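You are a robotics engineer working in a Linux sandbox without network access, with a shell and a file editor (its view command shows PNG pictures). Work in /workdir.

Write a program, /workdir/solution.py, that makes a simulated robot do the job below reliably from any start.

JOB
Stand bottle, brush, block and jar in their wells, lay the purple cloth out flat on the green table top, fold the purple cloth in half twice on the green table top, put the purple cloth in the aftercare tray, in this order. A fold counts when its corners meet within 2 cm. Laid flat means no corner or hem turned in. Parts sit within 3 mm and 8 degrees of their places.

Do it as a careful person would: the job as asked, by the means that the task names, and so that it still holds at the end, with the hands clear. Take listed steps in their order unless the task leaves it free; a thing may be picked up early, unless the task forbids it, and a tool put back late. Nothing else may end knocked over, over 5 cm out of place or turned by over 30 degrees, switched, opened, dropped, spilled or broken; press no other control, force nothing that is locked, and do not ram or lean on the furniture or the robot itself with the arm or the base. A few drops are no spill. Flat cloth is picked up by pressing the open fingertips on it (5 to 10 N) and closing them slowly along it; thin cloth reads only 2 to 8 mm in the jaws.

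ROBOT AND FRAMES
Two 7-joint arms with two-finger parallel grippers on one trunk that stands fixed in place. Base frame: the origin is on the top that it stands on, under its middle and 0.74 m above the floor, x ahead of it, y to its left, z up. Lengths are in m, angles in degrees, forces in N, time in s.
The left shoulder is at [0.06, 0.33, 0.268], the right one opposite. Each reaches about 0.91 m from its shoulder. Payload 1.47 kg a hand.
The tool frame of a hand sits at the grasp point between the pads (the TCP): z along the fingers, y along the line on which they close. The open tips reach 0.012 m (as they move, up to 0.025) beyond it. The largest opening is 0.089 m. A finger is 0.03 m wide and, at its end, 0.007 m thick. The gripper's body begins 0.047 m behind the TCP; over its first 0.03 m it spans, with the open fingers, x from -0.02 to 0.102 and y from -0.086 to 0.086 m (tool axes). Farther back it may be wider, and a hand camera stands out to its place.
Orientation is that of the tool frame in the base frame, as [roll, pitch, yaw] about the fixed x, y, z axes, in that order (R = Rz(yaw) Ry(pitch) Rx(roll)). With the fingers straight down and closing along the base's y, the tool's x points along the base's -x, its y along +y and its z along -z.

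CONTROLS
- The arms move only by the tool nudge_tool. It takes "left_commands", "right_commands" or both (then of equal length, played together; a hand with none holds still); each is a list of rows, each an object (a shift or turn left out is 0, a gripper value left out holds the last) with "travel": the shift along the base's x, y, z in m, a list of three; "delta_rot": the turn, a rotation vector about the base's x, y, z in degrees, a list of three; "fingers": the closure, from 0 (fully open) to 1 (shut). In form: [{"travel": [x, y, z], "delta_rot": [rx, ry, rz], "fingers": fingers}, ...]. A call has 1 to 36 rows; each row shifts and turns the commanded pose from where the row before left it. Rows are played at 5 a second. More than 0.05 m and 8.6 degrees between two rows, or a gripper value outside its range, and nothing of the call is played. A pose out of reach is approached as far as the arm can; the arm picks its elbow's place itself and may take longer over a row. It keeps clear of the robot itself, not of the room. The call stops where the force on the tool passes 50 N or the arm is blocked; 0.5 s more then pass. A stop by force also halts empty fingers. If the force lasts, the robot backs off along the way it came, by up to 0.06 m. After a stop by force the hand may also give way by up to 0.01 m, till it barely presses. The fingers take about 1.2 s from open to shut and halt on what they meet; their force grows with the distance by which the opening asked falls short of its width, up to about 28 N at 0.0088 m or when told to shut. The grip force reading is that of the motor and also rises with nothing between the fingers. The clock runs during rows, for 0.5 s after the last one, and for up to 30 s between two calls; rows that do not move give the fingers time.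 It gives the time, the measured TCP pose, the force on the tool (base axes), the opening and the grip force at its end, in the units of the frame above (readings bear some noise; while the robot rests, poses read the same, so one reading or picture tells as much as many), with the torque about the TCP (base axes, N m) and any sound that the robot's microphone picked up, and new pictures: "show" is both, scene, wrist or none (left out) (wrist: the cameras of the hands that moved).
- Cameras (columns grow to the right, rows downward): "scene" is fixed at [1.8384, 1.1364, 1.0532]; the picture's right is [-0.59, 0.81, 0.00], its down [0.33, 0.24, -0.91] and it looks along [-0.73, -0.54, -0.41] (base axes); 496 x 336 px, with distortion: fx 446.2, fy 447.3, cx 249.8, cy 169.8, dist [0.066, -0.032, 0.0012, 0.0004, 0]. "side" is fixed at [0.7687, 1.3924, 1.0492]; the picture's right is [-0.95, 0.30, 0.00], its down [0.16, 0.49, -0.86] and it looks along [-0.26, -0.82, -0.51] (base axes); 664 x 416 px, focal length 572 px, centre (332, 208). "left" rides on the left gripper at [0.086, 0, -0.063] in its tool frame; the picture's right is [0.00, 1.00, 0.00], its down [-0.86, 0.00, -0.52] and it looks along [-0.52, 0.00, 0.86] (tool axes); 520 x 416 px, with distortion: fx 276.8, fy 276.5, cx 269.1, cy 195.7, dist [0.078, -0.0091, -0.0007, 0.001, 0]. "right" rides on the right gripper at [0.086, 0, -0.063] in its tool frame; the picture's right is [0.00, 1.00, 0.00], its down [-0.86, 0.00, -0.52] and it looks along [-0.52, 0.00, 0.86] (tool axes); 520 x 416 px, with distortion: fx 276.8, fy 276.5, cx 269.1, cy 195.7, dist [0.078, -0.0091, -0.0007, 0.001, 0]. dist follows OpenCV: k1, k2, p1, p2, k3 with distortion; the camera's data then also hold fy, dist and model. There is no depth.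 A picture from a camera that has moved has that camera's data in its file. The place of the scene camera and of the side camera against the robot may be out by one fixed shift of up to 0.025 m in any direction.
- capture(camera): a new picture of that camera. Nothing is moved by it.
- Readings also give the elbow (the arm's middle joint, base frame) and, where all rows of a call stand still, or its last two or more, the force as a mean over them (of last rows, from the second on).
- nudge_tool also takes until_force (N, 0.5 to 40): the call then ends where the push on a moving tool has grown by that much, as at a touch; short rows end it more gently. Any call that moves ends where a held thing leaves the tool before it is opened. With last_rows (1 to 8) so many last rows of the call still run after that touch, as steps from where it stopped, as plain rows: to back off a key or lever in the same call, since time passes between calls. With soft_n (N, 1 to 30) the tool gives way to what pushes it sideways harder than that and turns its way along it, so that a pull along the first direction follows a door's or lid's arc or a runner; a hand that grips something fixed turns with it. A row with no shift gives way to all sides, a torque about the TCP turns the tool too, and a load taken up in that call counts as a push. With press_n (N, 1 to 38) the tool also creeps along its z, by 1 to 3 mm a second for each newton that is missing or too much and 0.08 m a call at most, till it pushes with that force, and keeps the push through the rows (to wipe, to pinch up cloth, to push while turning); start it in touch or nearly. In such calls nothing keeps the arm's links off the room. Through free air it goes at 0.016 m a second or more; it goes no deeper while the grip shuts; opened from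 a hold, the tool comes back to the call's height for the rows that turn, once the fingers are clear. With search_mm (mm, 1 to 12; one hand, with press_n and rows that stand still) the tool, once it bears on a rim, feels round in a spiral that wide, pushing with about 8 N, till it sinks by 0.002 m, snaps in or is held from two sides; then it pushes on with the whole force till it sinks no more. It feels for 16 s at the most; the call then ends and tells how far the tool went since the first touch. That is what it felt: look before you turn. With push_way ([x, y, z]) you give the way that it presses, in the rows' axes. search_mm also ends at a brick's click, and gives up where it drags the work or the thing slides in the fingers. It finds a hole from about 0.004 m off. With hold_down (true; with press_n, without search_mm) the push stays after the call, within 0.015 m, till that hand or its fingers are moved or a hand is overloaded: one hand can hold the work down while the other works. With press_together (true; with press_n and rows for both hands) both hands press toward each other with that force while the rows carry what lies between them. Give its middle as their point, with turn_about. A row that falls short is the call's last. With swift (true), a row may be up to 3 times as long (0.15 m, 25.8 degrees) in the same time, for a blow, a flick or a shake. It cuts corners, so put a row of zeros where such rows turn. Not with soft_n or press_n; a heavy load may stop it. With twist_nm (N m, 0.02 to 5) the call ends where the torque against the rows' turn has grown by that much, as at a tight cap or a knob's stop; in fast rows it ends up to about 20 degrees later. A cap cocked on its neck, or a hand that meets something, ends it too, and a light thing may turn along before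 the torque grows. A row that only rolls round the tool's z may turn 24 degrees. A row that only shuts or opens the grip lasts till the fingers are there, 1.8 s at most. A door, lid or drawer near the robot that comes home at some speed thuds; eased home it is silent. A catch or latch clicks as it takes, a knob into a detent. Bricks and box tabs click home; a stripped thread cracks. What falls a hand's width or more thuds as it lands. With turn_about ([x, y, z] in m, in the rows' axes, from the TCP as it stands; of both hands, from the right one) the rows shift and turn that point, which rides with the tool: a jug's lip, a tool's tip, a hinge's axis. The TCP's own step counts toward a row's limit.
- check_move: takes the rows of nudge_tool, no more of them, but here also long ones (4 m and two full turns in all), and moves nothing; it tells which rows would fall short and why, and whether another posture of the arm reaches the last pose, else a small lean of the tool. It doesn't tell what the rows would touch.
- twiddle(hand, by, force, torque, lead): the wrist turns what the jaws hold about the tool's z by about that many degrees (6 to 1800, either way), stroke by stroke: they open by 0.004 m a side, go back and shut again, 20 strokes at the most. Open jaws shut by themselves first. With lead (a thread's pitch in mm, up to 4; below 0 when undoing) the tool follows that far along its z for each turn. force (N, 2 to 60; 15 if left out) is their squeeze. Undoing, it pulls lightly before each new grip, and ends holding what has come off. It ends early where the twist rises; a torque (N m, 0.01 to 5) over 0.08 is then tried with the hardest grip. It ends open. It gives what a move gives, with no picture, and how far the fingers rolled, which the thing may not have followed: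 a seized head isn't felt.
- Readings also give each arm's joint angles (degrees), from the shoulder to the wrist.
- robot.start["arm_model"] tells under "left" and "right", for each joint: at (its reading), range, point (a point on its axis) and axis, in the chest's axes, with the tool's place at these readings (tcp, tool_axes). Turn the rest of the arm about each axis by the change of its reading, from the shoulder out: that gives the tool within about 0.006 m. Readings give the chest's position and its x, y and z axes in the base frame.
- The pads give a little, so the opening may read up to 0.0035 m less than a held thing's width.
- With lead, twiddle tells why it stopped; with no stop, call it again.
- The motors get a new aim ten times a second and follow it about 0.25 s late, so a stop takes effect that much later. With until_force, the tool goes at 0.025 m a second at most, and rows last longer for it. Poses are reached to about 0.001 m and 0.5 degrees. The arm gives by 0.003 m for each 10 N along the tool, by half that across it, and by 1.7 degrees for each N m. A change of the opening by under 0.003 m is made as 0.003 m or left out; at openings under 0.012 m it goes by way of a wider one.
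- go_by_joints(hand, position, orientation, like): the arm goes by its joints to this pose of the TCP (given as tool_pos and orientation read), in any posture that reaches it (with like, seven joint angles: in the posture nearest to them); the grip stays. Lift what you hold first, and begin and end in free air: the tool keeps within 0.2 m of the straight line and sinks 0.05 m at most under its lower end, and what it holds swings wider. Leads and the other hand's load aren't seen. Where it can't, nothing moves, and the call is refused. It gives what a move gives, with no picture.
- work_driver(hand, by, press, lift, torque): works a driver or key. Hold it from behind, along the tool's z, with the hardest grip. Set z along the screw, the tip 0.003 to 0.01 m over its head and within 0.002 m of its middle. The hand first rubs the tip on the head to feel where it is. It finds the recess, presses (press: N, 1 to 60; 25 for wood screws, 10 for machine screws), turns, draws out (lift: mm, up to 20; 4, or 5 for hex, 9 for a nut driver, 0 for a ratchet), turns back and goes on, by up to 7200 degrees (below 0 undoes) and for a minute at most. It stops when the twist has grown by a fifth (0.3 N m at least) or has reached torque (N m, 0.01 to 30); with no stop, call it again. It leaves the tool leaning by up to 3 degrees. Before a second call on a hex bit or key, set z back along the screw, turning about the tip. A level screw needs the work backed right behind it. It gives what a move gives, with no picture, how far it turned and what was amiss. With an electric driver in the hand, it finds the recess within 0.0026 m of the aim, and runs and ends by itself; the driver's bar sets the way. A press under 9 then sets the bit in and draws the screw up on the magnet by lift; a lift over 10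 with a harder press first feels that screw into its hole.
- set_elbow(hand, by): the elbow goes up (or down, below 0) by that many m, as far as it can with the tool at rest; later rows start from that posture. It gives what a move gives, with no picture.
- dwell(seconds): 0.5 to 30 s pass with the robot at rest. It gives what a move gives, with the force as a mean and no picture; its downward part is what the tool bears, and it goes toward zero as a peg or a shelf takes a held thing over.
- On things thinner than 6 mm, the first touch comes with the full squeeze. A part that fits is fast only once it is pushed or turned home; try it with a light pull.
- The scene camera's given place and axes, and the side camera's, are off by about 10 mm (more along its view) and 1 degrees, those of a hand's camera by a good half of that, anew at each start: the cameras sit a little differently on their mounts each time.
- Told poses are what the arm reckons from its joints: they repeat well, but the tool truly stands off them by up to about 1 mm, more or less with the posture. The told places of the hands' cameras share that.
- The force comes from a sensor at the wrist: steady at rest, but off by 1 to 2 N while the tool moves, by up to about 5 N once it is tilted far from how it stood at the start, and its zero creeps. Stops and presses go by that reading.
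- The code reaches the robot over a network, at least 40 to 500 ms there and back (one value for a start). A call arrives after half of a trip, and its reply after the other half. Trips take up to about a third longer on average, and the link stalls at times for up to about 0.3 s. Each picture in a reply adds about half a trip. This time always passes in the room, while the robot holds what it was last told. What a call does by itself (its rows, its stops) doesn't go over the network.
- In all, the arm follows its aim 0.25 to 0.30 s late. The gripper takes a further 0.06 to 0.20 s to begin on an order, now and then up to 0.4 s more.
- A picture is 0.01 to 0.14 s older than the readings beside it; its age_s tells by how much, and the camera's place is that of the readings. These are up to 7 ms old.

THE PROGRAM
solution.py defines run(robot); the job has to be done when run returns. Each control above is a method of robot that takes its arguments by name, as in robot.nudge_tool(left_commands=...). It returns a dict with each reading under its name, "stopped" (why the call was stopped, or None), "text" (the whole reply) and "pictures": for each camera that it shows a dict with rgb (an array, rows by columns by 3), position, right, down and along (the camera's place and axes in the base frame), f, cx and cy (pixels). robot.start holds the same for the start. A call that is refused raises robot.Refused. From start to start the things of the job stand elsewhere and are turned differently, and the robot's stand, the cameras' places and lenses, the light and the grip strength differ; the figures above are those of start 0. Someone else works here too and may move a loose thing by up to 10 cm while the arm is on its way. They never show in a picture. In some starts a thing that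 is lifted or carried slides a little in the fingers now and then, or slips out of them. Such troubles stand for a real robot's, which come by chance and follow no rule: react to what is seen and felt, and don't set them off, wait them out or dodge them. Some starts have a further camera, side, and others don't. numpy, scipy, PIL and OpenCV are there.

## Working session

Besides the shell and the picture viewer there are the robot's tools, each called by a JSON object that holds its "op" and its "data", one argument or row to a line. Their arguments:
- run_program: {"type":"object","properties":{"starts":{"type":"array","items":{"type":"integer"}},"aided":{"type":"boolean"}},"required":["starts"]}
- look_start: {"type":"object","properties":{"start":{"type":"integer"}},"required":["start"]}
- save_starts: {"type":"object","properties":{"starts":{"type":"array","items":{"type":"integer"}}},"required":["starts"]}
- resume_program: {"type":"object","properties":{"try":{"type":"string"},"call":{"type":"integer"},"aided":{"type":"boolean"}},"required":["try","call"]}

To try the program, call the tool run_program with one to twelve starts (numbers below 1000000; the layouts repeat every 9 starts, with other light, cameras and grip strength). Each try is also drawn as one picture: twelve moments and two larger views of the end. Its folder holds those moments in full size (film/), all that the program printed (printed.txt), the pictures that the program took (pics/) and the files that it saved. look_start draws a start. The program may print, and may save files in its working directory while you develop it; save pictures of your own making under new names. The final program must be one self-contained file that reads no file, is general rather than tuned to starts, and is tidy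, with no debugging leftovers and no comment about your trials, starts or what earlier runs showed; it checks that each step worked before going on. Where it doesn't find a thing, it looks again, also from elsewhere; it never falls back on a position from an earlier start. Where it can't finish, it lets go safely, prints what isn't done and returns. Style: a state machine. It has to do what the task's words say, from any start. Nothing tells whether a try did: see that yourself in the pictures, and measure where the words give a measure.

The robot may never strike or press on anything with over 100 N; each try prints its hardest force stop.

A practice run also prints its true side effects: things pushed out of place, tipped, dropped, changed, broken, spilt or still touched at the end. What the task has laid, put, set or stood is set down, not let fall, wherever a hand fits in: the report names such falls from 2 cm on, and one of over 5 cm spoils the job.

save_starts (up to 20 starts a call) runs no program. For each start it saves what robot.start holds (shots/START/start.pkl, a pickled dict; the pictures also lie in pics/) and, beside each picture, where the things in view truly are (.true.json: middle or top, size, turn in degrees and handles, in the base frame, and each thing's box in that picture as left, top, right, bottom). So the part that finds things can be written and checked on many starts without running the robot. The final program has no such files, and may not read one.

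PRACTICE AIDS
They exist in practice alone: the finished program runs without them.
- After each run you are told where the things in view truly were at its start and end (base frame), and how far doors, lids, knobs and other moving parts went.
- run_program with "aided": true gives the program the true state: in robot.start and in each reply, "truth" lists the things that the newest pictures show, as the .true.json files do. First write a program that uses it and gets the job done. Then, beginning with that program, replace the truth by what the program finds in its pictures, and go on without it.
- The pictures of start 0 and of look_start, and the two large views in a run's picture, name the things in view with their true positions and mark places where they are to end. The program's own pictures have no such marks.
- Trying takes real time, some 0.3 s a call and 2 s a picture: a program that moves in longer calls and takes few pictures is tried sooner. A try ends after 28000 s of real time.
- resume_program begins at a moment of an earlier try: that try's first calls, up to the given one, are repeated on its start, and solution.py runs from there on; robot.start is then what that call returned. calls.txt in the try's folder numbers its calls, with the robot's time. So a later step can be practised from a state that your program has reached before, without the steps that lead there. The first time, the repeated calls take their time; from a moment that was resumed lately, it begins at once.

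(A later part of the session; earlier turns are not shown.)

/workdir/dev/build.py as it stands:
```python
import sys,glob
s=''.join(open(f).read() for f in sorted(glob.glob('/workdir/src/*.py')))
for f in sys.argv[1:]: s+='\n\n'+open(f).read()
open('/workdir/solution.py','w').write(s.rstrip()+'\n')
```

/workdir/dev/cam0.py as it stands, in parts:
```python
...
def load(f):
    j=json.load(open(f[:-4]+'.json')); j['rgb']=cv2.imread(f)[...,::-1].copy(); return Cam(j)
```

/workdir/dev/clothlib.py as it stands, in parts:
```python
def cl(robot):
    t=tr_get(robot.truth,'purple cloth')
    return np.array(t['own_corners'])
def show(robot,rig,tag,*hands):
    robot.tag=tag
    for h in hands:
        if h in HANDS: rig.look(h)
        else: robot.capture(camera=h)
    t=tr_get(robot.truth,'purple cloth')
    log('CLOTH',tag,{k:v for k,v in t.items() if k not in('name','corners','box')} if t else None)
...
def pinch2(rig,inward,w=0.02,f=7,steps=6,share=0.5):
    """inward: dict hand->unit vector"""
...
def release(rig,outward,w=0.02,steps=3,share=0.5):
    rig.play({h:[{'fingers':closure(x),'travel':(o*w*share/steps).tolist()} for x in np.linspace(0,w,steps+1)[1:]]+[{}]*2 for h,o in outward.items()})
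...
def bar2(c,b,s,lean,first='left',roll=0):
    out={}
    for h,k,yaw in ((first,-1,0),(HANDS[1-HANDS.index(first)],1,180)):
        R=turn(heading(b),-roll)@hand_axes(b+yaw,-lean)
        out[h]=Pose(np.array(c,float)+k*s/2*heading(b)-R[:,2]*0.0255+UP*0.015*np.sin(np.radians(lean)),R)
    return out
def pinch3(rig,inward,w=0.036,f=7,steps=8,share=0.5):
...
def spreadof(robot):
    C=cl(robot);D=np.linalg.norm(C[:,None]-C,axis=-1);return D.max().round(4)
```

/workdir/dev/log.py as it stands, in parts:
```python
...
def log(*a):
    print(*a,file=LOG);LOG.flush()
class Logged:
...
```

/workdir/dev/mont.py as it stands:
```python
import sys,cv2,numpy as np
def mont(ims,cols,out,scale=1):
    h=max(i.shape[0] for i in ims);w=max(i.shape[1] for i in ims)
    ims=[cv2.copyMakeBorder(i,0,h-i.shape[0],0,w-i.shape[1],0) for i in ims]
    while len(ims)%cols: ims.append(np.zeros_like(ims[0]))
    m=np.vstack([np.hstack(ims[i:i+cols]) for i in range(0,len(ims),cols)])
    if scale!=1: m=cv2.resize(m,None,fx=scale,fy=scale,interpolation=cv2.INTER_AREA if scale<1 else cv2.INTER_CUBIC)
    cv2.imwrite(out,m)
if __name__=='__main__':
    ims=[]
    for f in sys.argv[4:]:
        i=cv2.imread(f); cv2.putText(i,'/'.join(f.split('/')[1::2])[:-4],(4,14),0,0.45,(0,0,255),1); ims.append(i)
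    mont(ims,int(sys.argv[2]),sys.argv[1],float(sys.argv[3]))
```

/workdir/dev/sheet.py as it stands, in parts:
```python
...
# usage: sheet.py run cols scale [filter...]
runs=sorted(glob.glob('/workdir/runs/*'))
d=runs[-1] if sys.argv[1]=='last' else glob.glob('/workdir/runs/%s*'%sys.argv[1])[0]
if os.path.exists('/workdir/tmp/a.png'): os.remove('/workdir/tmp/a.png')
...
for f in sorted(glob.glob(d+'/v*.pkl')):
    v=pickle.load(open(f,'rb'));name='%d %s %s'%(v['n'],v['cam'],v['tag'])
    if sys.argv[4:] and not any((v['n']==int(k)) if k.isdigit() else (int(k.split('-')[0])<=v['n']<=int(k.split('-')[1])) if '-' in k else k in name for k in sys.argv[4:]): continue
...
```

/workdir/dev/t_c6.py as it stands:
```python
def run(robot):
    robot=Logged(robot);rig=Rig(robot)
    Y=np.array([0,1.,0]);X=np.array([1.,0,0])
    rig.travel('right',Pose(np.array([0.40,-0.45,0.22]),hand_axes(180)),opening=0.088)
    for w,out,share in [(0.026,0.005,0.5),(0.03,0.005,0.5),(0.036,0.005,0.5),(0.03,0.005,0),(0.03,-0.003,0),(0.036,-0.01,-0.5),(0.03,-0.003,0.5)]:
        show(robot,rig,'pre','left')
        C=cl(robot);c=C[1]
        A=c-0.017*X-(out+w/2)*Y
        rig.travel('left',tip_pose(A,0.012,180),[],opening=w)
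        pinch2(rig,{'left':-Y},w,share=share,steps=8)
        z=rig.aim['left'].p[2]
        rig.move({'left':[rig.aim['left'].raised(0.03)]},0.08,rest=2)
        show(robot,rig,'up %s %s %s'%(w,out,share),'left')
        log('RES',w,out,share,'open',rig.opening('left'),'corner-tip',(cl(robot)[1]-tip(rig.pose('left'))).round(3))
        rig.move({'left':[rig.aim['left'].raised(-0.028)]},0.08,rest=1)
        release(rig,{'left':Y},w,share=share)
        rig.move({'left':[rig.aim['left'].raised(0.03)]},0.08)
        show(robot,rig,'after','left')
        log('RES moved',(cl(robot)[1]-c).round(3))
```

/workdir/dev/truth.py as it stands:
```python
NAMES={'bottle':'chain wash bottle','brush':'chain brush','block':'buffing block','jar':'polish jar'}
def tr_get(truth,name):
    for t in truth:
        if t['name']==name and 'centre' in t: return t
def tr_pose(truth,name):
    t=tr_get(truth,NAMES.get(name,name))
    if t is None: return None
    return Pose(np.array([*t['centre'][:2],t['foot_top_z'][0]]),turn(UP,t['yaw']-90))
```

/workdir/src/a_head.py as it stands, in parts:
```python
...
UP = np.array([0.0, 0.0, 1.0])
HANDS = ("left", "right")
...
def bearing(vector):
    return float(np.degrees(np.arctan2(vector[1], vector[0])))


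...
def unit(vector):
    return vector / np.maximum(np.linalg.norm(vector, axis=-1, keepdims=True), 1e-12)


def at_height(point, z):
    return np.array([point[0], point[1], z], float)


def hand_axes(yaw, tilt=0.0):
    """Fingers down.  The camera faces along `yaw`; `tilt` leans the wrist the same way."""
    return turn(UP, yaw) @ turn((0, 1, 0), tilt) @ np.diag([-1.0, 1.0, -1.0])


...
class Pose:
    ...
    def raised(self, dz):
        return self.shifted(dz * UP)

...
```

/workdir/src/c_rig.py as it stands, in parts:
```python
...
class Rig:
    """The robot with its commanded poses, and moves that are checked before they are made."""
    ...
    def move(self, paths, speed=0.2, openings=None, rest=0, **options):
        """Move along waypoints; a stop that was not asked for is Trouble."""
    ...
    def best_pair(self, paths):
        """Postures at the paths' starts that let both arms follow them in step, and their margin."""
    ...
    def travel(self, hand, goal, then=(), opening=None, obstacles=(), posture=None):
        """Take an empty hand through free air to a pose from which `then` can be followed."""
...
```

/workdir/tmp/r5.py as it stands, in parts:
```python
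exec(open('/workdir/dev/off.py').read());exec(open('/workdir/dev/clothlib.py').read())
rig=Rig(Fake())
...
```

View /workdir/tmp/a.png

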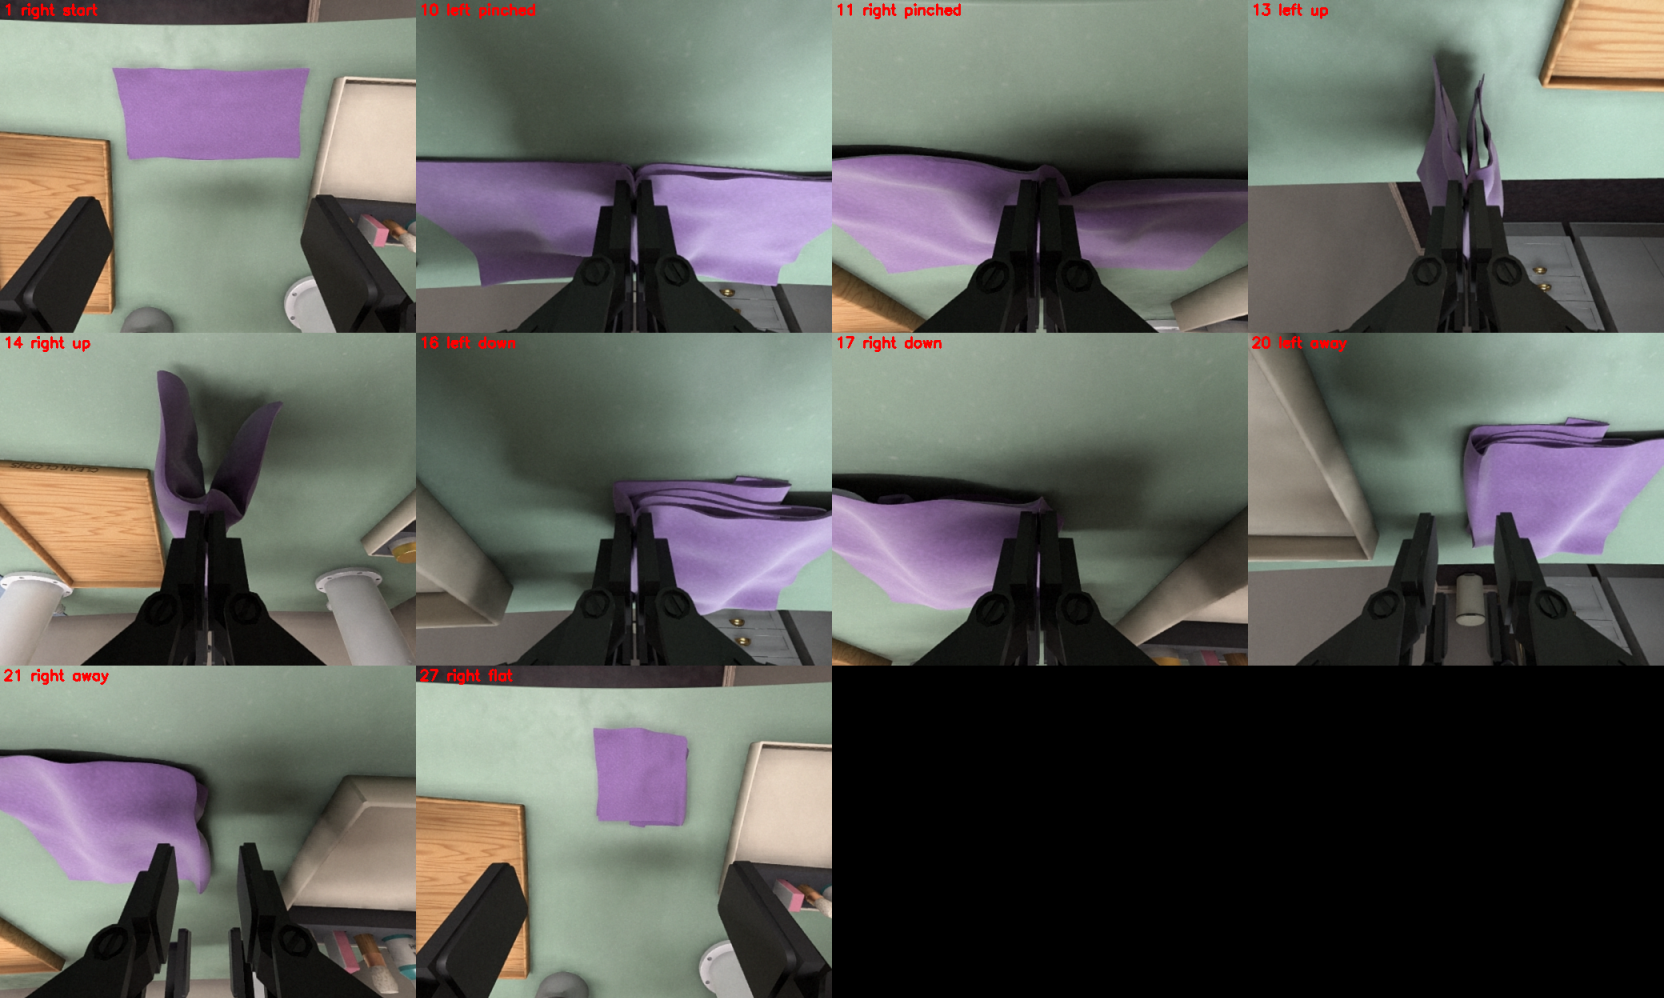

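```bash
cd /workdir && cat > dev/t_f4.py <<'E'
def run(robot):
    robot=Logged(robot);rig=Rig(robot)
    show(robot,rig,'start','right')
    C=cl(robot);w=PAR['w'];Y=np.array([0,1.,0])
    D=unit(at_height(C[0]+C[1]-C[2]-C[3],0));X=np.cross(UP,D);b=bearing(X)
    hem=at_height(C.mean(0),0);m=hem+PAR.get('mx',0.065)*X-PAR.get('bias',0.002)*D;s=PAR['s'];L=PAR['L']
    def B(c,e=PAR['e']): return bar2(c,b,s-e,L)
    way=[B(m+0.15*UP,0),B(m+0.014*UP,0),B(m+0.145*UP),B(m-0.11*D+0.145*UP),B(m-0.09*D+0.115*UP),B(m-0.04*D+0.10*UP),B(m+0.05*D+0.04*UP),B(m+0.09*D+0.016*UP),B(m+0.095*D+0.009*UP)]
    P={h:[p[h] for p in way] for h in HANDS}
    q,m=rig.best_pair(P);log(m)
    for h in ('right','left'):
        rig.travel(h,P[h][1],P[h][2:] if 0 else [],opening=w,posture=q[h])
    pinch3(rig,{h:X for h in HANDS},w,steps=8,share=0.001,f=PAR.get('f',7))
    show(robot,rig,'pinched','left','right')
    rig.move({h:P[h][2:4] for h in HANDS},0.1,rest=2)
    show(robot,rig,'up','left','right')
    rig.move({h:P[h][4:] for h in HANDS},0.1,rest=2)
    release(rig,{h:D for h in HANDS},0.03)
    rig.move({h:[rig.aim[h].raised(0.05)] for h in HANDS},0.06,rest=2)
    show(robot,rig,'away','left','right')
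    log('SPREAD',spreadof(robot),PAR)
E
cat > dev/b.sh <<'E'
#!/bin/bash
# b.sh test 'PARAMS'
cd /workdir; echo "PAR=dict($2)" > tmp/par.py; python3 dev/build.py tmp/par.py dev/log.py dev/truth.py dev/clothlib.py dev/t_$1.py
E
chmod +x dev/b.sh
cat > dev/multi.sh <<'E'
#!/bin/bash
# multi.sh N grep cols scale: logs of the last N runs and one sheet
cd /workdir; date; R=$(ls -d runs/* | tail -$1); for r in $R; do echo == $r; cat $r/log.txt | grep -E "${2:-.}" | sed 's/ q\[[^]]*\]//g; s/STOP.*//' | cut -c1-230; done
python3 - $3 $4 $R <<'P'
import sys,glob,pickle,cv2,numpy as np
sys.path.insert(0,'/workdir/dev')
from mont import mont
ims=[]
for d in sys.argv[3:]:
  for f in sorted(glob.glob(d+'/v*.pkl')):
    v=pickle.load(open(f,'rb'))
    if v['tag']=='start': continue
    im=np.ascontiguousarray(v['pic']['rgb'][...,::-1])[:416,:520].copy();cv2.putText(im,'%s %s %s'%(d[5:8],v['cam'],v['tag']),(4,22),0,0.8,(0,0,255),2);ims.append(im)
mont(ims,int(sys.argv[1]),'/workdir/tmp/a.png',float(sys.argv[2]))
P
E
chmod +x dev/multi.sh; dev/b.sh f4 "w=0.05,s=0.1,L=13,e=0.001"
```

```text
(no output)
```

{"op": "resume_program", "data": {
  "try": "022_start0",
  "call": 161,
  "aided": true
}}

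```text
start 0: the program ran to its end; ended at 353 s after 20 calls; force stops 0; side effects: none; picture: runs/026_start0/film.png
truly, at the start (base frame, m): aftercare tray middle [0.339, -0.394, 0.014], turned 86.0 degrees; chain wash bottle middle [0.187, -0.213, 0.04], turned 103.0 degrees; chain brush middle [0.267, -0.153, 0.038], turned 98.0 degrees; buffing block middle [0.357, -0.254, 0.03], turned 100.0 degrees; polish jar middle [0.466, -0.193, 0.021], turned 91.0 degrees; purple cloth middle [0.341, 0.232, 0.013], its own corners [[0.457, 0.168, 0.001], [0.467, 0.328, 0.003], [0.196, 0.3, 0.001], [0.206, 0.143, 0.007]], 62% lying open; green table top top [0.185, -0.072, 0.0], turned -90.0 degrees; aftercare tray top [0.371, -0.396, 0.004], turned -94.0 degrees; wooden tray middle [0.228, 0.145, 0.009], turned 85.0 degrees
truly, at the end (base frame, m): aftercare tray middle [0.338, -0.395, 0.014], turned 85.0 degrees; chain wash bottle middle [0.241, -0.455, 0.044], turned 57.0 degrees; chain brush middle [0.245, -0.412, 0.042], turned 78.0 degrees; buffing block middle [0.247, -0.375, 0.034], turned 86.0 degrees; purple cloth middle [0.426, -0.174, 0.005], its own corners [[0.347, -0.13, 0.001], [0.409, -0.128, 0.001], [0.396, -0.071, 0.001], [0.345, -0.122, 0.002]], 31% lying open; green table top top [0.185, -0.072, 0.0], turned -90.0 degrees; aftercare tray top [0.37, -0.398, 0.004], turned -95.0 degrees; wooden tray middle [0.228, 0.145, 0.009], turned 85.0 degrees
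```

```bash
cd /workdir && dev/b.sh f4 "w=0.062,s=0.1,L=13,e=0.001"
```

```text
(no output)
```

{"op": "resume_program", "data": {
  "try": "022_start0",
  "call": 161,
  "aided": true
}}

```text
start 0: the program ran to its end; ended at 354 s after 20 calls; force stops 0; side effects: none; picture: runs/027_start0/film.png
truly, at the start (base frame, m): aftercare tray middle [0.339, -0.394, 0.014], turned 86.0 degrees; chain wash bottle middle [0.187, -0.213, 0.04], turned 103.0 degrees; chain brush middle [0.267, -0.153, 0.038], turned 98.0 degrees; buffing block middle [0.357, -0.254, 0.03], turned 100.0 degrees; polish jar middle [0.466, -0.193, 0.021], turned 91.0 degrees; purple cloth middle [0.341, 0.232, 0.013], its own corners [[0.457, 0.168, 0.001], [0.467, 0.328, 0.003], [0.196, 0.3, 0.001], [0.206, 0.143, 0.007]], 62% lying open; green table top top [0.185, -0.072, 0.0], turned -90.0 degrees; aftercare tray top [0.371, -0.396, 0.004], turned -94.0 degrees; wooden tray middle [0.228, 0.145, 0.009], turned 85.0 degrees
truly, at the end (base frame, m): aftercare tray middle [0.338, -0.395, 0.014], turned 85.0 degrees; chain wash bottle middle [0.241, -0.455, 0.044], turned 57.0 degrees; chain brush middle [0.245, -0.412, 0.042], turned 78.0 degrees; buffing block middle [0.247, -0.375, 0.034], turned 86.0 degrees; purple cloth middle [0.42, -0.189, 0.005], its own corners [[0.344, -0.137, 0.001], [0.354, -0.124, 0.001], [0.401, -0.096, 0.001], [0.356, -0.121, 0.003]], 29% lying open; green table top top [0.185, -0.072, 0.0], turned -90.0 degrees; aftercare tray top [0.37, -0.398, 0.004], turned -95.0 degrees; wooden tray middle [0.228, 0.145, 0.009], turned 85.0 degrees
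```

```bash
cd /workdir && dev/b.sh f4 "w=0.05,s=0.116,L=7,e=0.001,mx=0.067"
```

```text
(no output)
```

{"op": "resume_program", "data": {
  "try": "022_start0",
  "call": 161,
  "aided": true
}}

```text
start 0: the program crashed; ended at 316 s after 2 calls; force stops 0; side effects: none; picture: runs/028_start0/film.png
truly, at the start (base frame, m): aftercare tray middle [0.339, -0.394, 0.014], turned 86.0 degrees; chain wash bottle middle [0.187, -0.213, 0.04], turned 103.0 degrees; chain brush middle [0.267, -0.153, 0.038], turned 98.0 degrees; buffing block middle [0.357, -0.254, 0.03], turned 100.0 degrees; polish jar middle [0.466, -0.193, 0.021], turned 91.0 degrees; purple cloth middle [0.341, 0.232, 0.013], its own corners [[0.457, 0.168, 0.001], [0.467, 0.328, 0.003], [0.196, 0.3, 0.001], [0.206, 0.143, 0.007]], 62% lying open; green table top top [0.185, -0.072, 0.0], turned -90.0 degrees; aftercare tray top [0.371, -0.396, 0.004], turned -94.0 degrees; wooden tray middle [0.228, 0.145, 0.009], turned 85.0 degrees
truly, at the end (base frame, m): aftercare tray middle [0.338, -0.395, 0.014], turned 85.0 degrees; chain wash bottle middle [0.241, -0.455, 0.044], turned 57.0 degrees; purple cloth middle [0.418, -0.132, 0.002], its own corners [[0.351, -0.272, 0.002], [0.355, -0.274, 0.001], [0.358, 0.007, 0.001], [0.353, 0.003, 0.008]], 51% lying open; green table top top [0.185, -0.072, 0.0], turned -90.0 degrees; aftercare tray top [0.37, -0.398, 0.004], turned -95.0 degrees; wooden tray middle [0.228, 0.145, 0.009], turned 85.0 degrees; battery pack middle [0.27, 0.468, 0.025], turned 90.0 degrees; red lead middle [0.385, 0.538, 0.003]; yellow lead middle [0.465, 0.538, 0.003]; lens stand middle [0.269, 0.57, 0.055], turned 90.0 degrees
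Traceback (most recent call last):
  File "solution.py", line 780, in run
    rig.travel(h,P[h][1],P[h][2:] if 0 else [],opening=w,posture=q[h])
    ~~~~~~~~~~^^^^^^^^^^^^^^^^^^^^^^^^^^^^^^^^^^^^^^^^^^^^^^^^^^^^^^^^
  File "solution.py", line 414, in travel
    raise Trouble(f"the {hand} arm has no clear posture there")
<run_path>.Trouble: the left arm has no clear posture there
```

```bash
cd /workdir && dev/multi.sh 3 "CLOTH [pua]|SPREAD|^0|l p.* r p" 6 0.6
```

```text
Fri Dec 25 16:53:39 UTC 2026
== runs/026_start0
0.042143155120361375
  #8 328s nudge {'press_n': 7} l p[0.3645, -0.1331, 0.0284] F[-1.4, 0.9, 6.5] w0.0504 r p[0.4758, -0.1326, 0.0268] F[0.4, -0.5, 7.2] w0.0499  
  #9 338s nudge {'press_n': 7} l p[0.3661, -0.1337, 0.0308] F[0.8, -0.5, 6.7] w0.0099 r p[0.4752, -0.1321, 0.0293] F[-1.2, -0.5, 7.0] w0.0071  
  #10 339s nudge  l p[0.3645, -0.1315, 0.0311] F[0.2, 0.0, 0.8] w0.0099 r p[0.4744, -0.1325, 0.0317] F[-0.5, -0.2, 0.2] w0.0032  
CLOTH pinched {'centre': [0.417, -0.13, 0.004], 'top_z': 0.023, 'own_corners': [[0.348, -0.248, 0.002], [0.356, -0.257, 0.001], [0.354, -0.011, 0.001], [0.348, -0.024, 0.01]], 'lies_open': 0.44}
  #13 344s nudge  l p[0.3648, -0.0225, 0.173] F[0.4, -0.1, 0.0] w0.0097 r p[0.4754, -0.0238, 0.1731] F[-0.6, -0.1, 0.1] w0.0032  
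CLOTH up {'centre': [0.429, -0.023, 0.085], 'top_z': 0.164, 'own_corners': [[0.36, -0.046, 0.026], [0.405, -0.044, 0.001], [0.404, 0.007, 0.001], [0.356, -0.01, 0.033]], 'lies_open': 0.1}
  #16 348s nudge  l p[0.3637, -0.2272, 0.0372] F[0.5, 0.1, 0.3] w0.0097 r p[0.475, -0.2291, 0.038] F[-0.9, 0.3, 3.2] w0.0032  
  #17 350s nudge  l p[0.3633, -0.2426, 0.0372] F[-0.5, 0.0, 0.0] w0.0304 r p[0.4748, -0.2433, 0.037] F[0.0, -0.2, 0.2] w0.0299  
  #18 352s nudge  l p[0.3629, -0.2424, 0.0871] F[-0.2, 0.1, -0.1] w0.0304 r p[0.4746, -0.2434, 0.0868] F[-0.1, -0.1, 0.1] w0.0299  
CLOTH away {'centre': [0.426, -0.174, 0.005], 'top_z': 0.027, 'own_corners': [[0.347, -0.13, 0.001], [0.409, -0.128, 0.001], [0.396, -0.071, 0.001], [0.345, -0.122, 0.002]], 'lies_open': 0.31}
SPREAD 0.0767 {'w': 0.05, 's': 0.1, 'L': 13, 'e': 0.001}
== runs/027_start0
0.042143155120361375
  #8 330s nudge {'press_n': 7} l p[0.3652, -0.1355, 0.0253] F[-1.4, 1.1, 8.2] w0.0628 r p[0.4753, -0.1322, 0.0246] F[0.5, 0.2, 7.0] w0.0623  
  #9 339s nudge {'press_n': 7} l p[0.3658, -0.1356, 0.0298] F[0.9, -0.6, 6.6] w0.0076 r p[0.475, -0.1319, 0.0286] F[-2.0, -0.6, 9.1] w0.0037  
  #10 341s nudge  l p[0.3638, -0.1336, 0.0306] F[-0.1, -0.1, 0.8] w0.0037 r p[0.4743, -0.1332, 0.031] F[-0.3, -0.2, -0.1] w0.0037  
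CLOTH pinched {'centre': [0.419, -0.132, 0.005], 'top_z': 0.033, 'own_corners': [[0.346, -0.242, 0.002], [0.348, -0.245, 0.001], [0.373, -0.012, 0.001], [0.358, -0.026, 0.009]], 'lies_open': 0.42}
  #13 345s nudge  l p[0.3652, -0.0217, 0.1734] F[-0.4, -0.1, 0.1] w0.0037 r p[0.4755, -0.0229, 0.1732] F[0.2, -0.1, 0.1] w0.0037  
CLOTH up {'centre': [0.422, -0.023, 0.1], 'top_z': 0.175, 'own_corners': [[0.348, -0.034, 0.038], [0.353, -0.033, 0.034], [0.401, -0.012, 0.013], [0.357, -0.009, 0.042]], 'lies_open': 0.08}
  #16 350s nudge  l p[0.3642, -0.2266, 0.0379] F[0.0, 0.3, 1.3] w0.0037 r p[0.4742, -0.2271, 0.0378] F[0.3, 0.1, 2.1] w0.0039  
  #17 352s nudge  l p[0.3633, -0.2414, 0.0372] F[-0.4, 0.1, 0.3] w0.0304 r p[0.4742, -0.2425, 0.0367] F[0.0, 0.0, 0.3] w0.0299  
  #18 354s nudge  l p[0.3641, -0.242, 0.0873] F[-0.4, -0.1, 0.0] w0.0304 r p[0.4745, -0.2427, 0.0872] F[0.1, 0.2, -0.2] w0.0299  
CLOTH away {'centre': [0.42, -0.189, 0.005], 'top_z': 0.021, 'own_corners': [[0.344, -0.137, 0.001], [0.354, -0.124, 0.001], [0.401, -0.096, 0.001], [0.356, -0.121, 0.003]], 'lies_open': 0.29}
SPREAD 0.0702 {'w': 0.062, 's': 0.1, 'L': 13, 'e': 0.001}
== runs/028_start0
0.022274328096959638
```

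View /workdir/tmp/a.png

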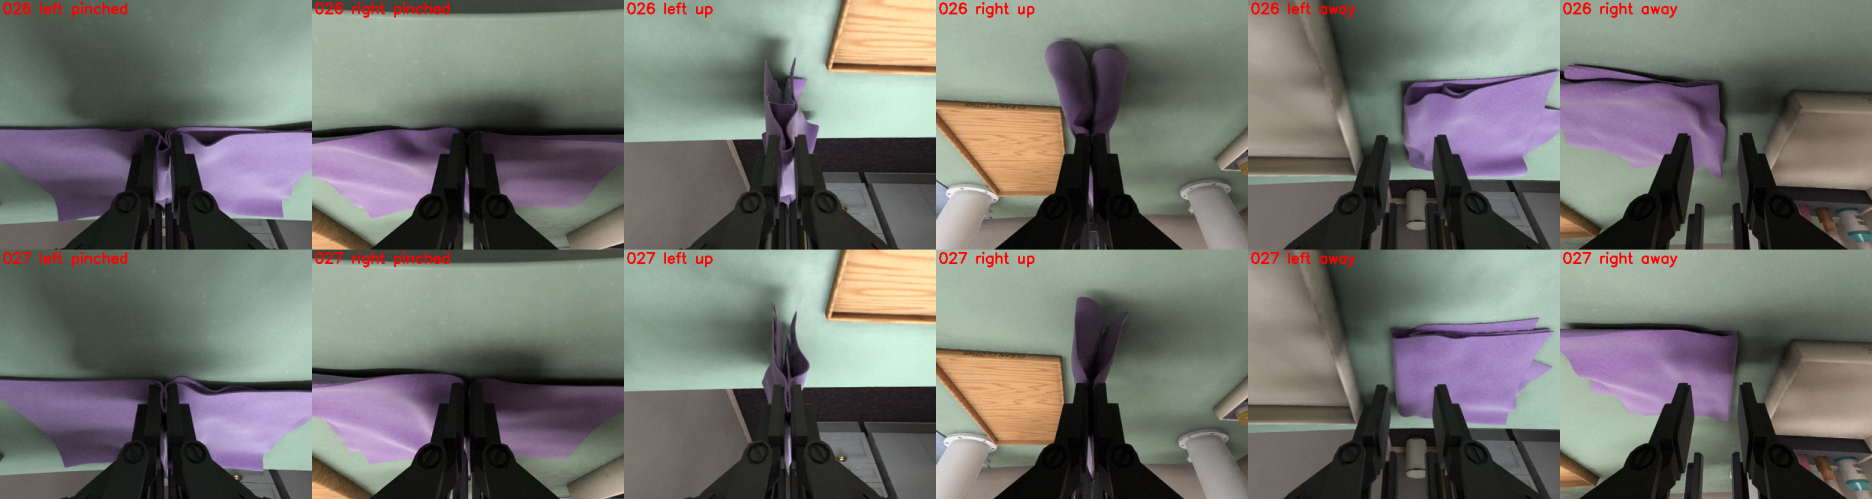

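```bash
cd /workdir && cat > dev/zoom.py <<'E'
import sys,glob,pickle,cv2,numpy as np
sys.path.insert(0,'/workdir/dev')
from mont import mont
# zoom.py cols scale x0,y0,x1,y1 run:filter ...
x0,y0,x1,y1=map(int,sys.argv[3].split(','));ims=[]
runs=sorted(glob.glob('/workdir/runs/*'))
for a in sys.argv[4:]:
    r,k=a.split(':');d=runs[-1] if r=='last' else glob.glob('/workdir/runs/%s*'%r)[0]
    for f in sorted(glob.glob(d+'/v*.pkl')):
        v=pickle.load(open(f,'rb'));name='%d %s %s'%(v['n'],v['cam'],v['tag'])
        if (k.isdigit() and int(k)!=v['n']) or (not k.isdigit() and k not in name): continue
        im=v['pic']['rgb'][y0:y1,x0:x1,::-1];im=(255*(im/255.)**0.75).astype(np.uint8)
        s=float(sys.argv[2]);im=cv2.resize(im,None,fx=s,fy=s,interpolation=cv2.INTER_CUBIC)
        cv2.putText(im,d.split('/')[-1][:3]+' '+name,(4,18),0,0.6,(0,0,255),2);ims.append(im)
mont(ims,int(sys.argv[1]),'/workdir/tmp/a.png')
E
python3 dev/zoom.py 4 2.4 170,60,370,280 "023:left pinched" "025:left pinched" "026:left pinched" "027:left pinched" "023:left up" "025:left up" "026:left up" "027:left up"
```

```text
(no output)
```

View /workdir/tmp/a.png

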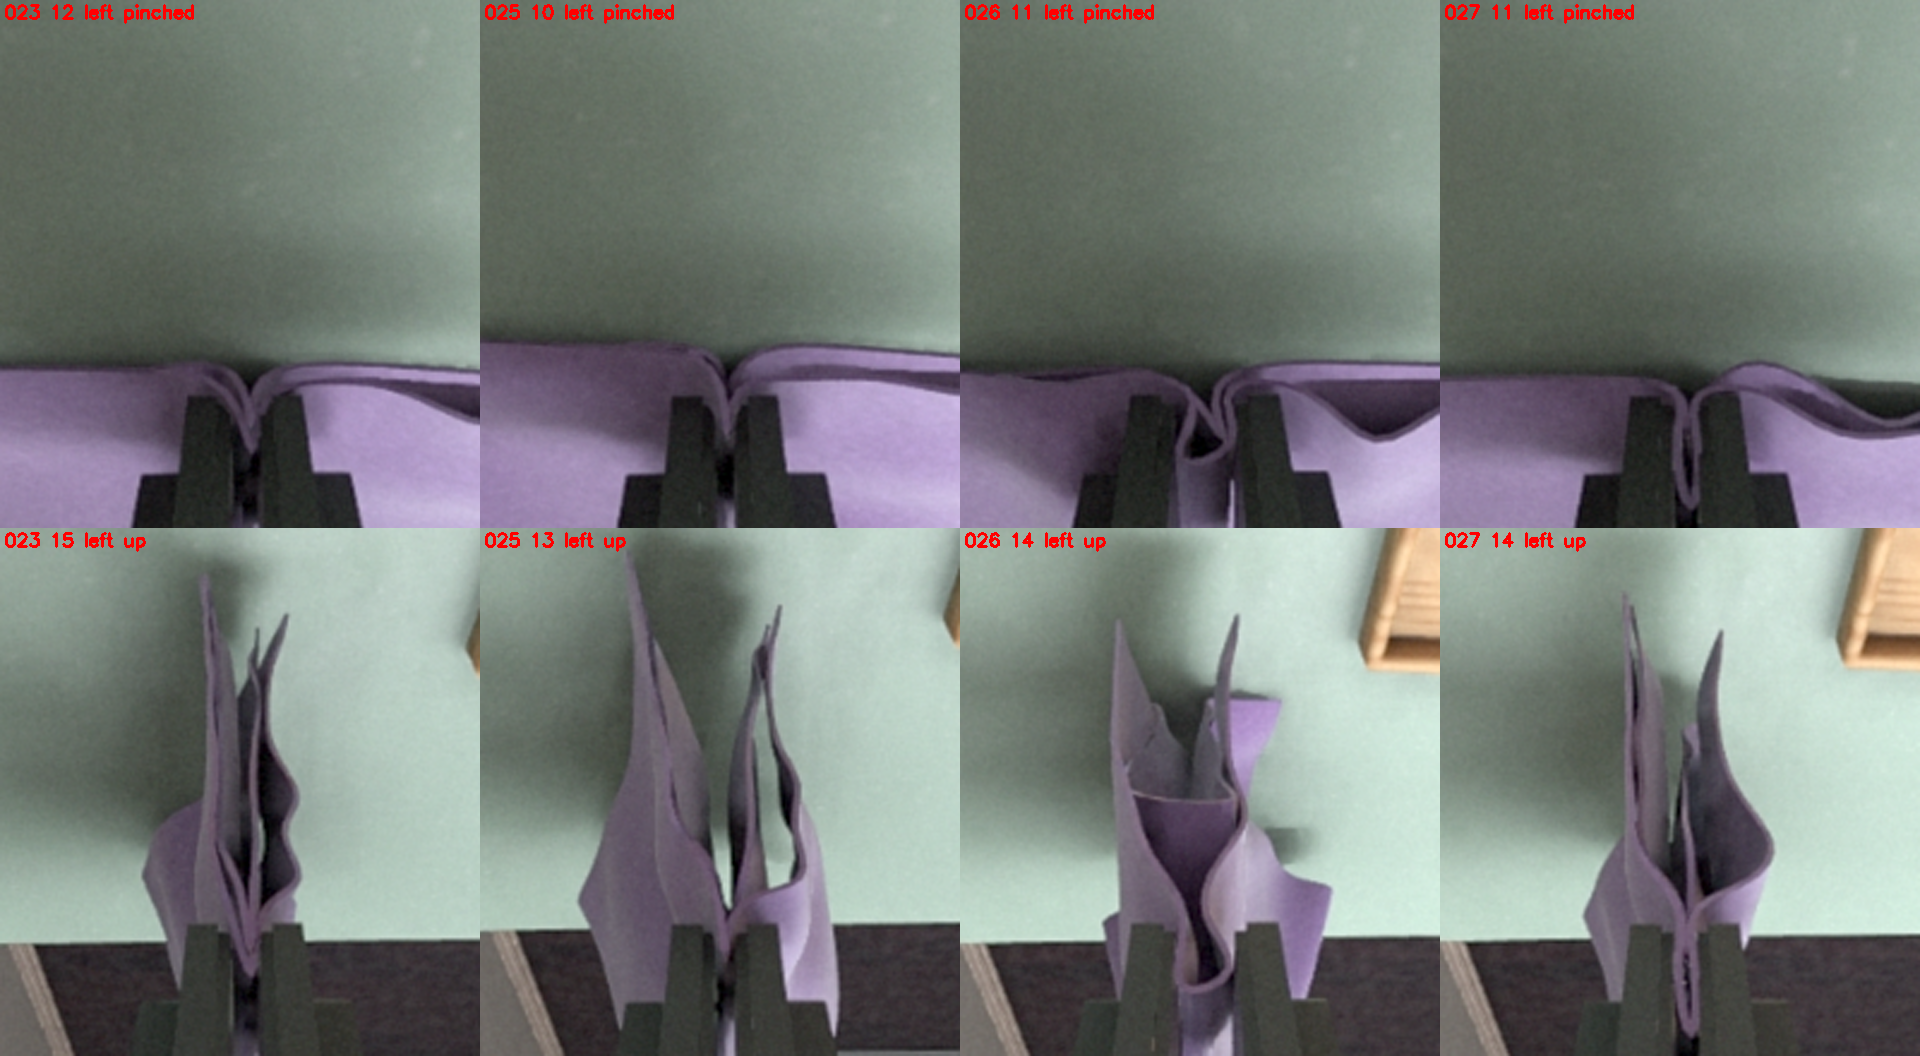

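```bash
cd /workdir && cat runs/022_start0/log.txt | sed 's/ q\[[^]]*\]//g; s/STOP.*//' | cut -c1-230; python3 dev/zoom.py 4 0.9 0,0,520,416 "022:t"
```

```text
  #1 capture right start
CLOTH start {'centre': [0.392, -0.132, 0.001], 'top_z': 0.007, 'own_corners': [[0.253, -0.269, 0.001], [0.526, -0.276, 0.001], [0.528, 0.003, 0.001], [0.255, 0.002, 0.003]], 'lies_open': 1.0}
{'left': array([ 47.7174735 ,   4.32592735,  -1.96803055, 120.84210964,
         0.18676533,  54.82947242, -44.77268649]), 'right': array([ 28.66236707, -23.12428941, -15.96874725, 147.83281322,
        -7.6003149 ,  54.73399441, 108.73855073])} 0.025257668834897662
  #2 263s nudge  r p[0.3898, -0.26, 0.0385] F[0.1, -0.2, 0.2] w0.0361  
  #3 266s nudge  l p[0.3912, -0.0116, 0.0375] F[-0.3, -0.2, 0.2] w0.0363  
  #4 268s nudge {'until_force': 5} l p[0.392, -0.0115, 0.0273] F[0.0, -0.5, 1.2] w0.0363 
  #5 269s nudge {'press_n': 7} l p[0.392, -0.0113, 0.027] F[-1.2, 0.7, 8.0] w0.0363  
  #6 274s nudge {'press_n': 7} l p[0.3927, -0.0116, 0.0269] F[0.2, 0.3, 7.2] w0.0023  
  #7 274s nudge  l p[0.3909, -0.0114, 0.029] F[-0.1, 0.0, 0.1] w0.0023  
  #8 276s nudge {'until_force': 5} r p[0.3905, -0.2596, 0.0263] F[0.3, -0.4, 2.2] w0.0363 
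  #9 277s nudge {'press_n': 7} r p[0.3906, -0.2596, 0.026] F[-0.7, 0.7, 6.5] w0.0363  
  #10 291s nudge {'press_n': 7} r p[0.3908, -0.2597, 0.0263] F[-0.6, 0.8, 5.7] w0.0028  
  #11 292s nudge  r p[0.3896, -0.2599, 0.0302] F[-0.3, -0.2, 0.1] w0.0028  
  #12 capture left pinched
  #13 capture right pinched
CLOTH pinched {'centre': [0.392, -0.132, 0.003], 'top_z': 0.018, 'own_corners': [[0.268, -0.273, 0.001], [0.511, -0.276, 0.001], [0.513, 0.006, 0.001], [0.267, 0.003, 0.003]], 'lies_open': 0.91}
  #14 296s nudge  l p[0.3122, -0.0106, 0.165] F[-0.5, -0.3, -0.1] w0.0023 r p[0.3101, -0.2595, 0.165] F[-0.1, -0.1, 0.1] w0.0028  
  #15 capture left up
  #16 capture right up
CLOTH up {'centre': [0.313, -0.133, 0.079], 'top_z': 0.153, 'own_corners': [[0.312, -0.274, 0.015], [0.315, -0.276, 0.017], [0.314, 0.005, 0.016], [0.309, 0.001, 0.015]], 'lies_open': 0.1}
  #17 300s nudge  l p[0.4765, -0.0105, 0.0294] F[0.0, -0.4, 1.8] w0.0023 r p[0.4751, -0.2602, 0.0294] F[-0.4, -0.1, 0.6] w0.0028  
  #18 capture left down
  #19 capture right down
CLOTH down {'centre': [0.418, -0.132, 0.003], 'top_z': 0.017, 'own_corners': [[0.351, -0.272, 0.002], [0.355, -0.274, 0.001], [0.359, 0.008, 0.001], [0.352, 0.004, 0.007]], 'lies_open': 0.5}
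  #20 302s nudge  l p[0.4917, -0.0108, 0.0289] F[-0.5, -0.3, 0.2] w0.0304 r p[0.4894, -0.2599, 0.0291] F[0.0, -0.4, 0.2] w0.0304  
  #21 capture left open
  #22 capture right open
CLOTH open {'centre': [0.418, -0.132, 0.002], 'top_z': 0.014, 'own_corners': [[0.351, -0.272, 0.002], [0.355, -0.274, 0.001], [0.358, 0.007, 0.001], [0.353, 0.003, 0.008]], 'lies_open': 0.51}
  #23 305s nudge  l p[0.4916, -0.0106, 0.0791] F[-0.4, -0.3, -0.2] w0.0304 r p[0.4899, -0.2597, 0.079] F[-0.2, -0.3, 0.0] w0.0304  
  #24 capture left away
  #25 capture right away
CLOTH away {'centre': [0.418, -0.132, 0.002], 'top_z': 0.014, 'own_corners': [[0.351, -0.272, 0.002], [0.355, -0.274, 0.001], [0.358, 0.007, 0.001], [0.353, 0.003, 0.008]], 'lies_open': 0.51}
  #26 309s nudge  l p[0.4199, 0.1992, 0.199] F[-0.4, -0.1, 0.2] w0.0881  
  #27 313s nudge  r p[0.397, -0.1306, 0.276] F[-0.3, -0.2, 0.0] w0.0876  
  #28 capture right flat
CLOTH flat {'centre': [0.418, -0.132, 0.002], 'top_z': 0.014, 'own_corners': [[0.351, -0.272, 0.002], [0.355, -0.274, 0.001], [0.358, 0.007, 0.001], [0.353, 0.003, 0.008]], 'lies_open': 0.51}
```

View /workdir/tmp/a.png

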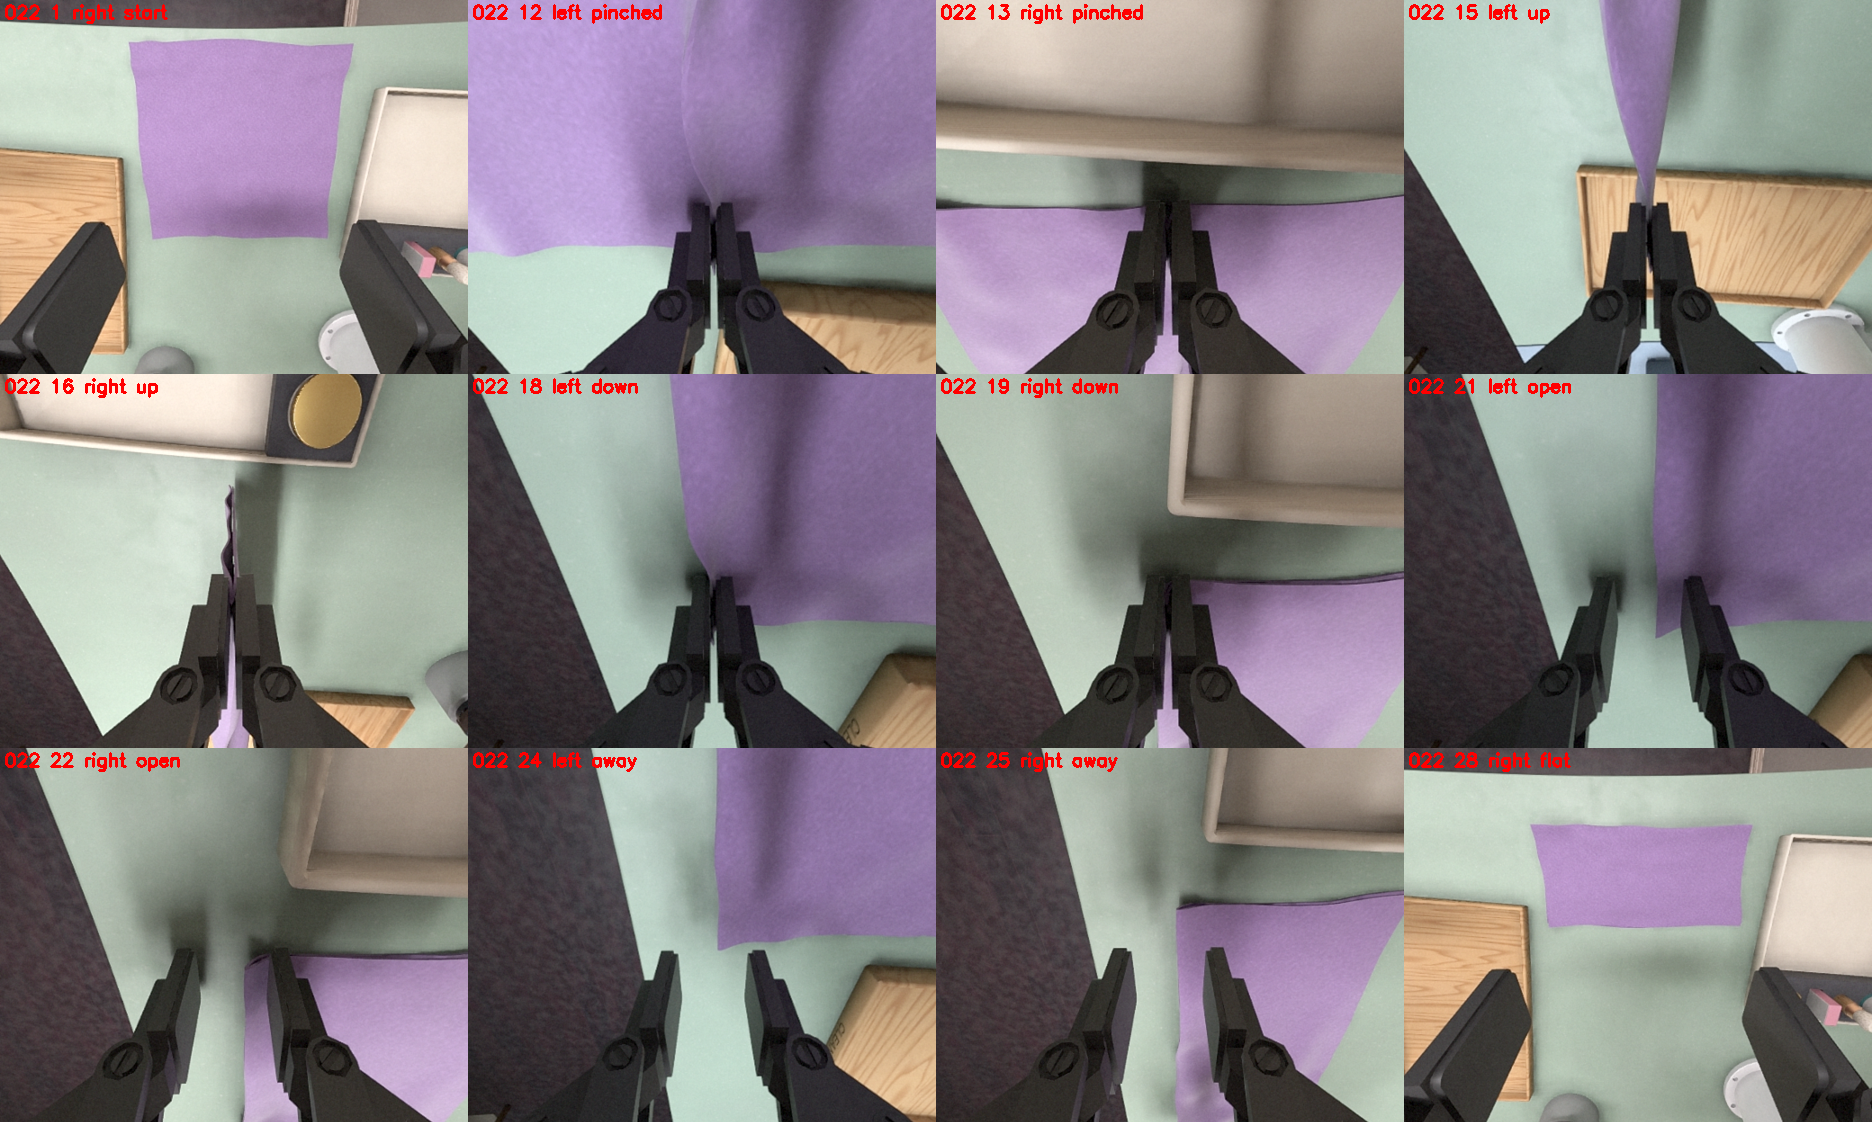

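```bash
cd /workdir && cat > dev/t_f4.py <<'E'
def run(robot):
    robot=Logged(robot);rig=Rig(robot)
    show(robot,rig,'start','right')
    C=cl(robot);w=PAR['w'];Y=np.array([0,1.,0])
    D=unit(at_height(C[0]+C[1]-C[2]-C[3],0));X=np.cross(UP,D)
    hem=at_height(C.mean(0),0)-PAR.get('bias',0)*D
    pts={'left':hem+PAR['a']*X,'right':hem+PAR['b']*X+PAR.get('skew',0)*D};b=bearing(pts['right']-pts['left'])
    def B(c,e=PAR['e']):
        out={}
        for h,k,yaw,L in (('left',-1,0,PAR['L'][0]),('right',1,180,PAR['L'][1])):
            R=hand_axes(b+yaw,-L)
            out[h]=Pose(pts[h]+c-k*e/2*X-R[:,2]*0.0255+UP*0.015*abs(np.sin(np.radians(L))),R)
        return out
    way=[B(0.15*UP,0),B(0.014*UP,0),B(0.145*UP),B(-0.11*D+0.145*UP),B(-0.09*D+0.115*UP),B(-0.04*D+0.10*UP),B(0.05*D+0.04*UP),B(0.09*D+0.016*UP),B(0.095*D+0.009*UP)]
    P={h:[p[h] for p in way] for h in HANDS}
    q,m=rig.best_pair(P);log(m)
    for h in ('right','left'):
        rig.travel(h,P[h][1],P[h][2:] if 0 else [],opening=w,posture=q[h])
    if PAR.get('seq'): pinch2(rig,{h:X for h in PAR['seq']},w,steps=8,share=0.001,f=PAR.get('f',7))
    else: pinch3(rig,{h:X for h in HANDS},w,steps=8,share=0.001,f=PAR.get('f',7))
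    show(robot,rig,'pinched','left','right')
    rig.move({h:P[h][2:4] for h in HANDS},0.1,rest=2)
    show(robot,rig,'up','left','right')
    rig.move({h:P[h][4:] for h in HANDS},0.1,rest=2)
    release(rig,{h:D for h in HANDS},0.03)
    rig.move({h:[rig.aim[h].raised(0.05)] for h in HANDS},0.06,rest=2)
    show(robot,rig,'away','left','right')
    log('SPREAD',spreadof(robot),PAR)
E
dev/b.sh f4 "w=0.038,a=0.016,b=0.116,L=(0,26),e=0.0"
```

```text
(no output)
```

{"op": "resume_program", "data": {
  "try": "022_start0",
  "call": 161,
  "aided": true
}}

```text
start 0: the program ran to its end; ended at 350 s after 19 calls; force stops 0; side effects: none; picture: runs/029_start0/film.png
truly, at the start (base frame, m): aftercare tray middle [0.339, -0.394, 0.014], turned 86.0 degrees; chain wash bottle middle [0.187, -0.213, 0.04], turned 103.0 degrees; chain brush middle [0.267, -0.153, 0.038], turned 98.0 degrees; buffing block middle [0.357, -0.254, 0.03], turned 100.0 degrees; polish jar middle [0.466, -0.193, 0.021], turned 91.0 degrees; purple cloth middle [0.341, 0.232, 0.013], its own corners [[0.457, 0.168, 0.001], [0.467, 0.328, 0.003], [0.196, 0.3, 0.001], [0.206, 0.143, 0.007]], 62% lying open; green table top top [0.185, -0.072, 0.0], turned -90.0 degrees; aftercare tray top [0.371, -0.396, 0.004], turned -94.0 degrees; wooden tray middle [0.228, 0.145, 0.009], turned 85.0 degrees
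truly, at the end (base frame, m): aftercare tray middle [0.338, -0.395, 0.014], turned 85.0 degrees; chain wash bottle middle [0.241, -0.455, 0.044], turned 57.0 degrees; chain brush middle [0.245, -0.412, 0.042], turned 78.0 degrees; buffing block middle [0.247, -0.375, 0.034], turned 86.0 degrees; polish jar middle [0.252, -0.327, 0.025], turned 91.0 degrees; purple cloth middle [0.419, -0.177, 0.006], its own corners [[0.346, -0.131, 0.001], [0.371, -0.11, 0.002], [0.355, -0.102, 0.001], [0.347, -0.109, 0.009]], 28% lying open; green table top top [0.185, -0.072, 0.0], turned -90.0 degrees; aftercare tray top [0.37, -0.398, 0.004], turned -95.0 degrees; wooden tray middle [0.228, 0.145, 0.009], turned 85.0 degrees
```

```bash
cd /workdir && dev/b.sh f4 "w=0.038,a=0.016,b=0.121,L=(12,12),e=0.0"
```

```text
(no output)
```

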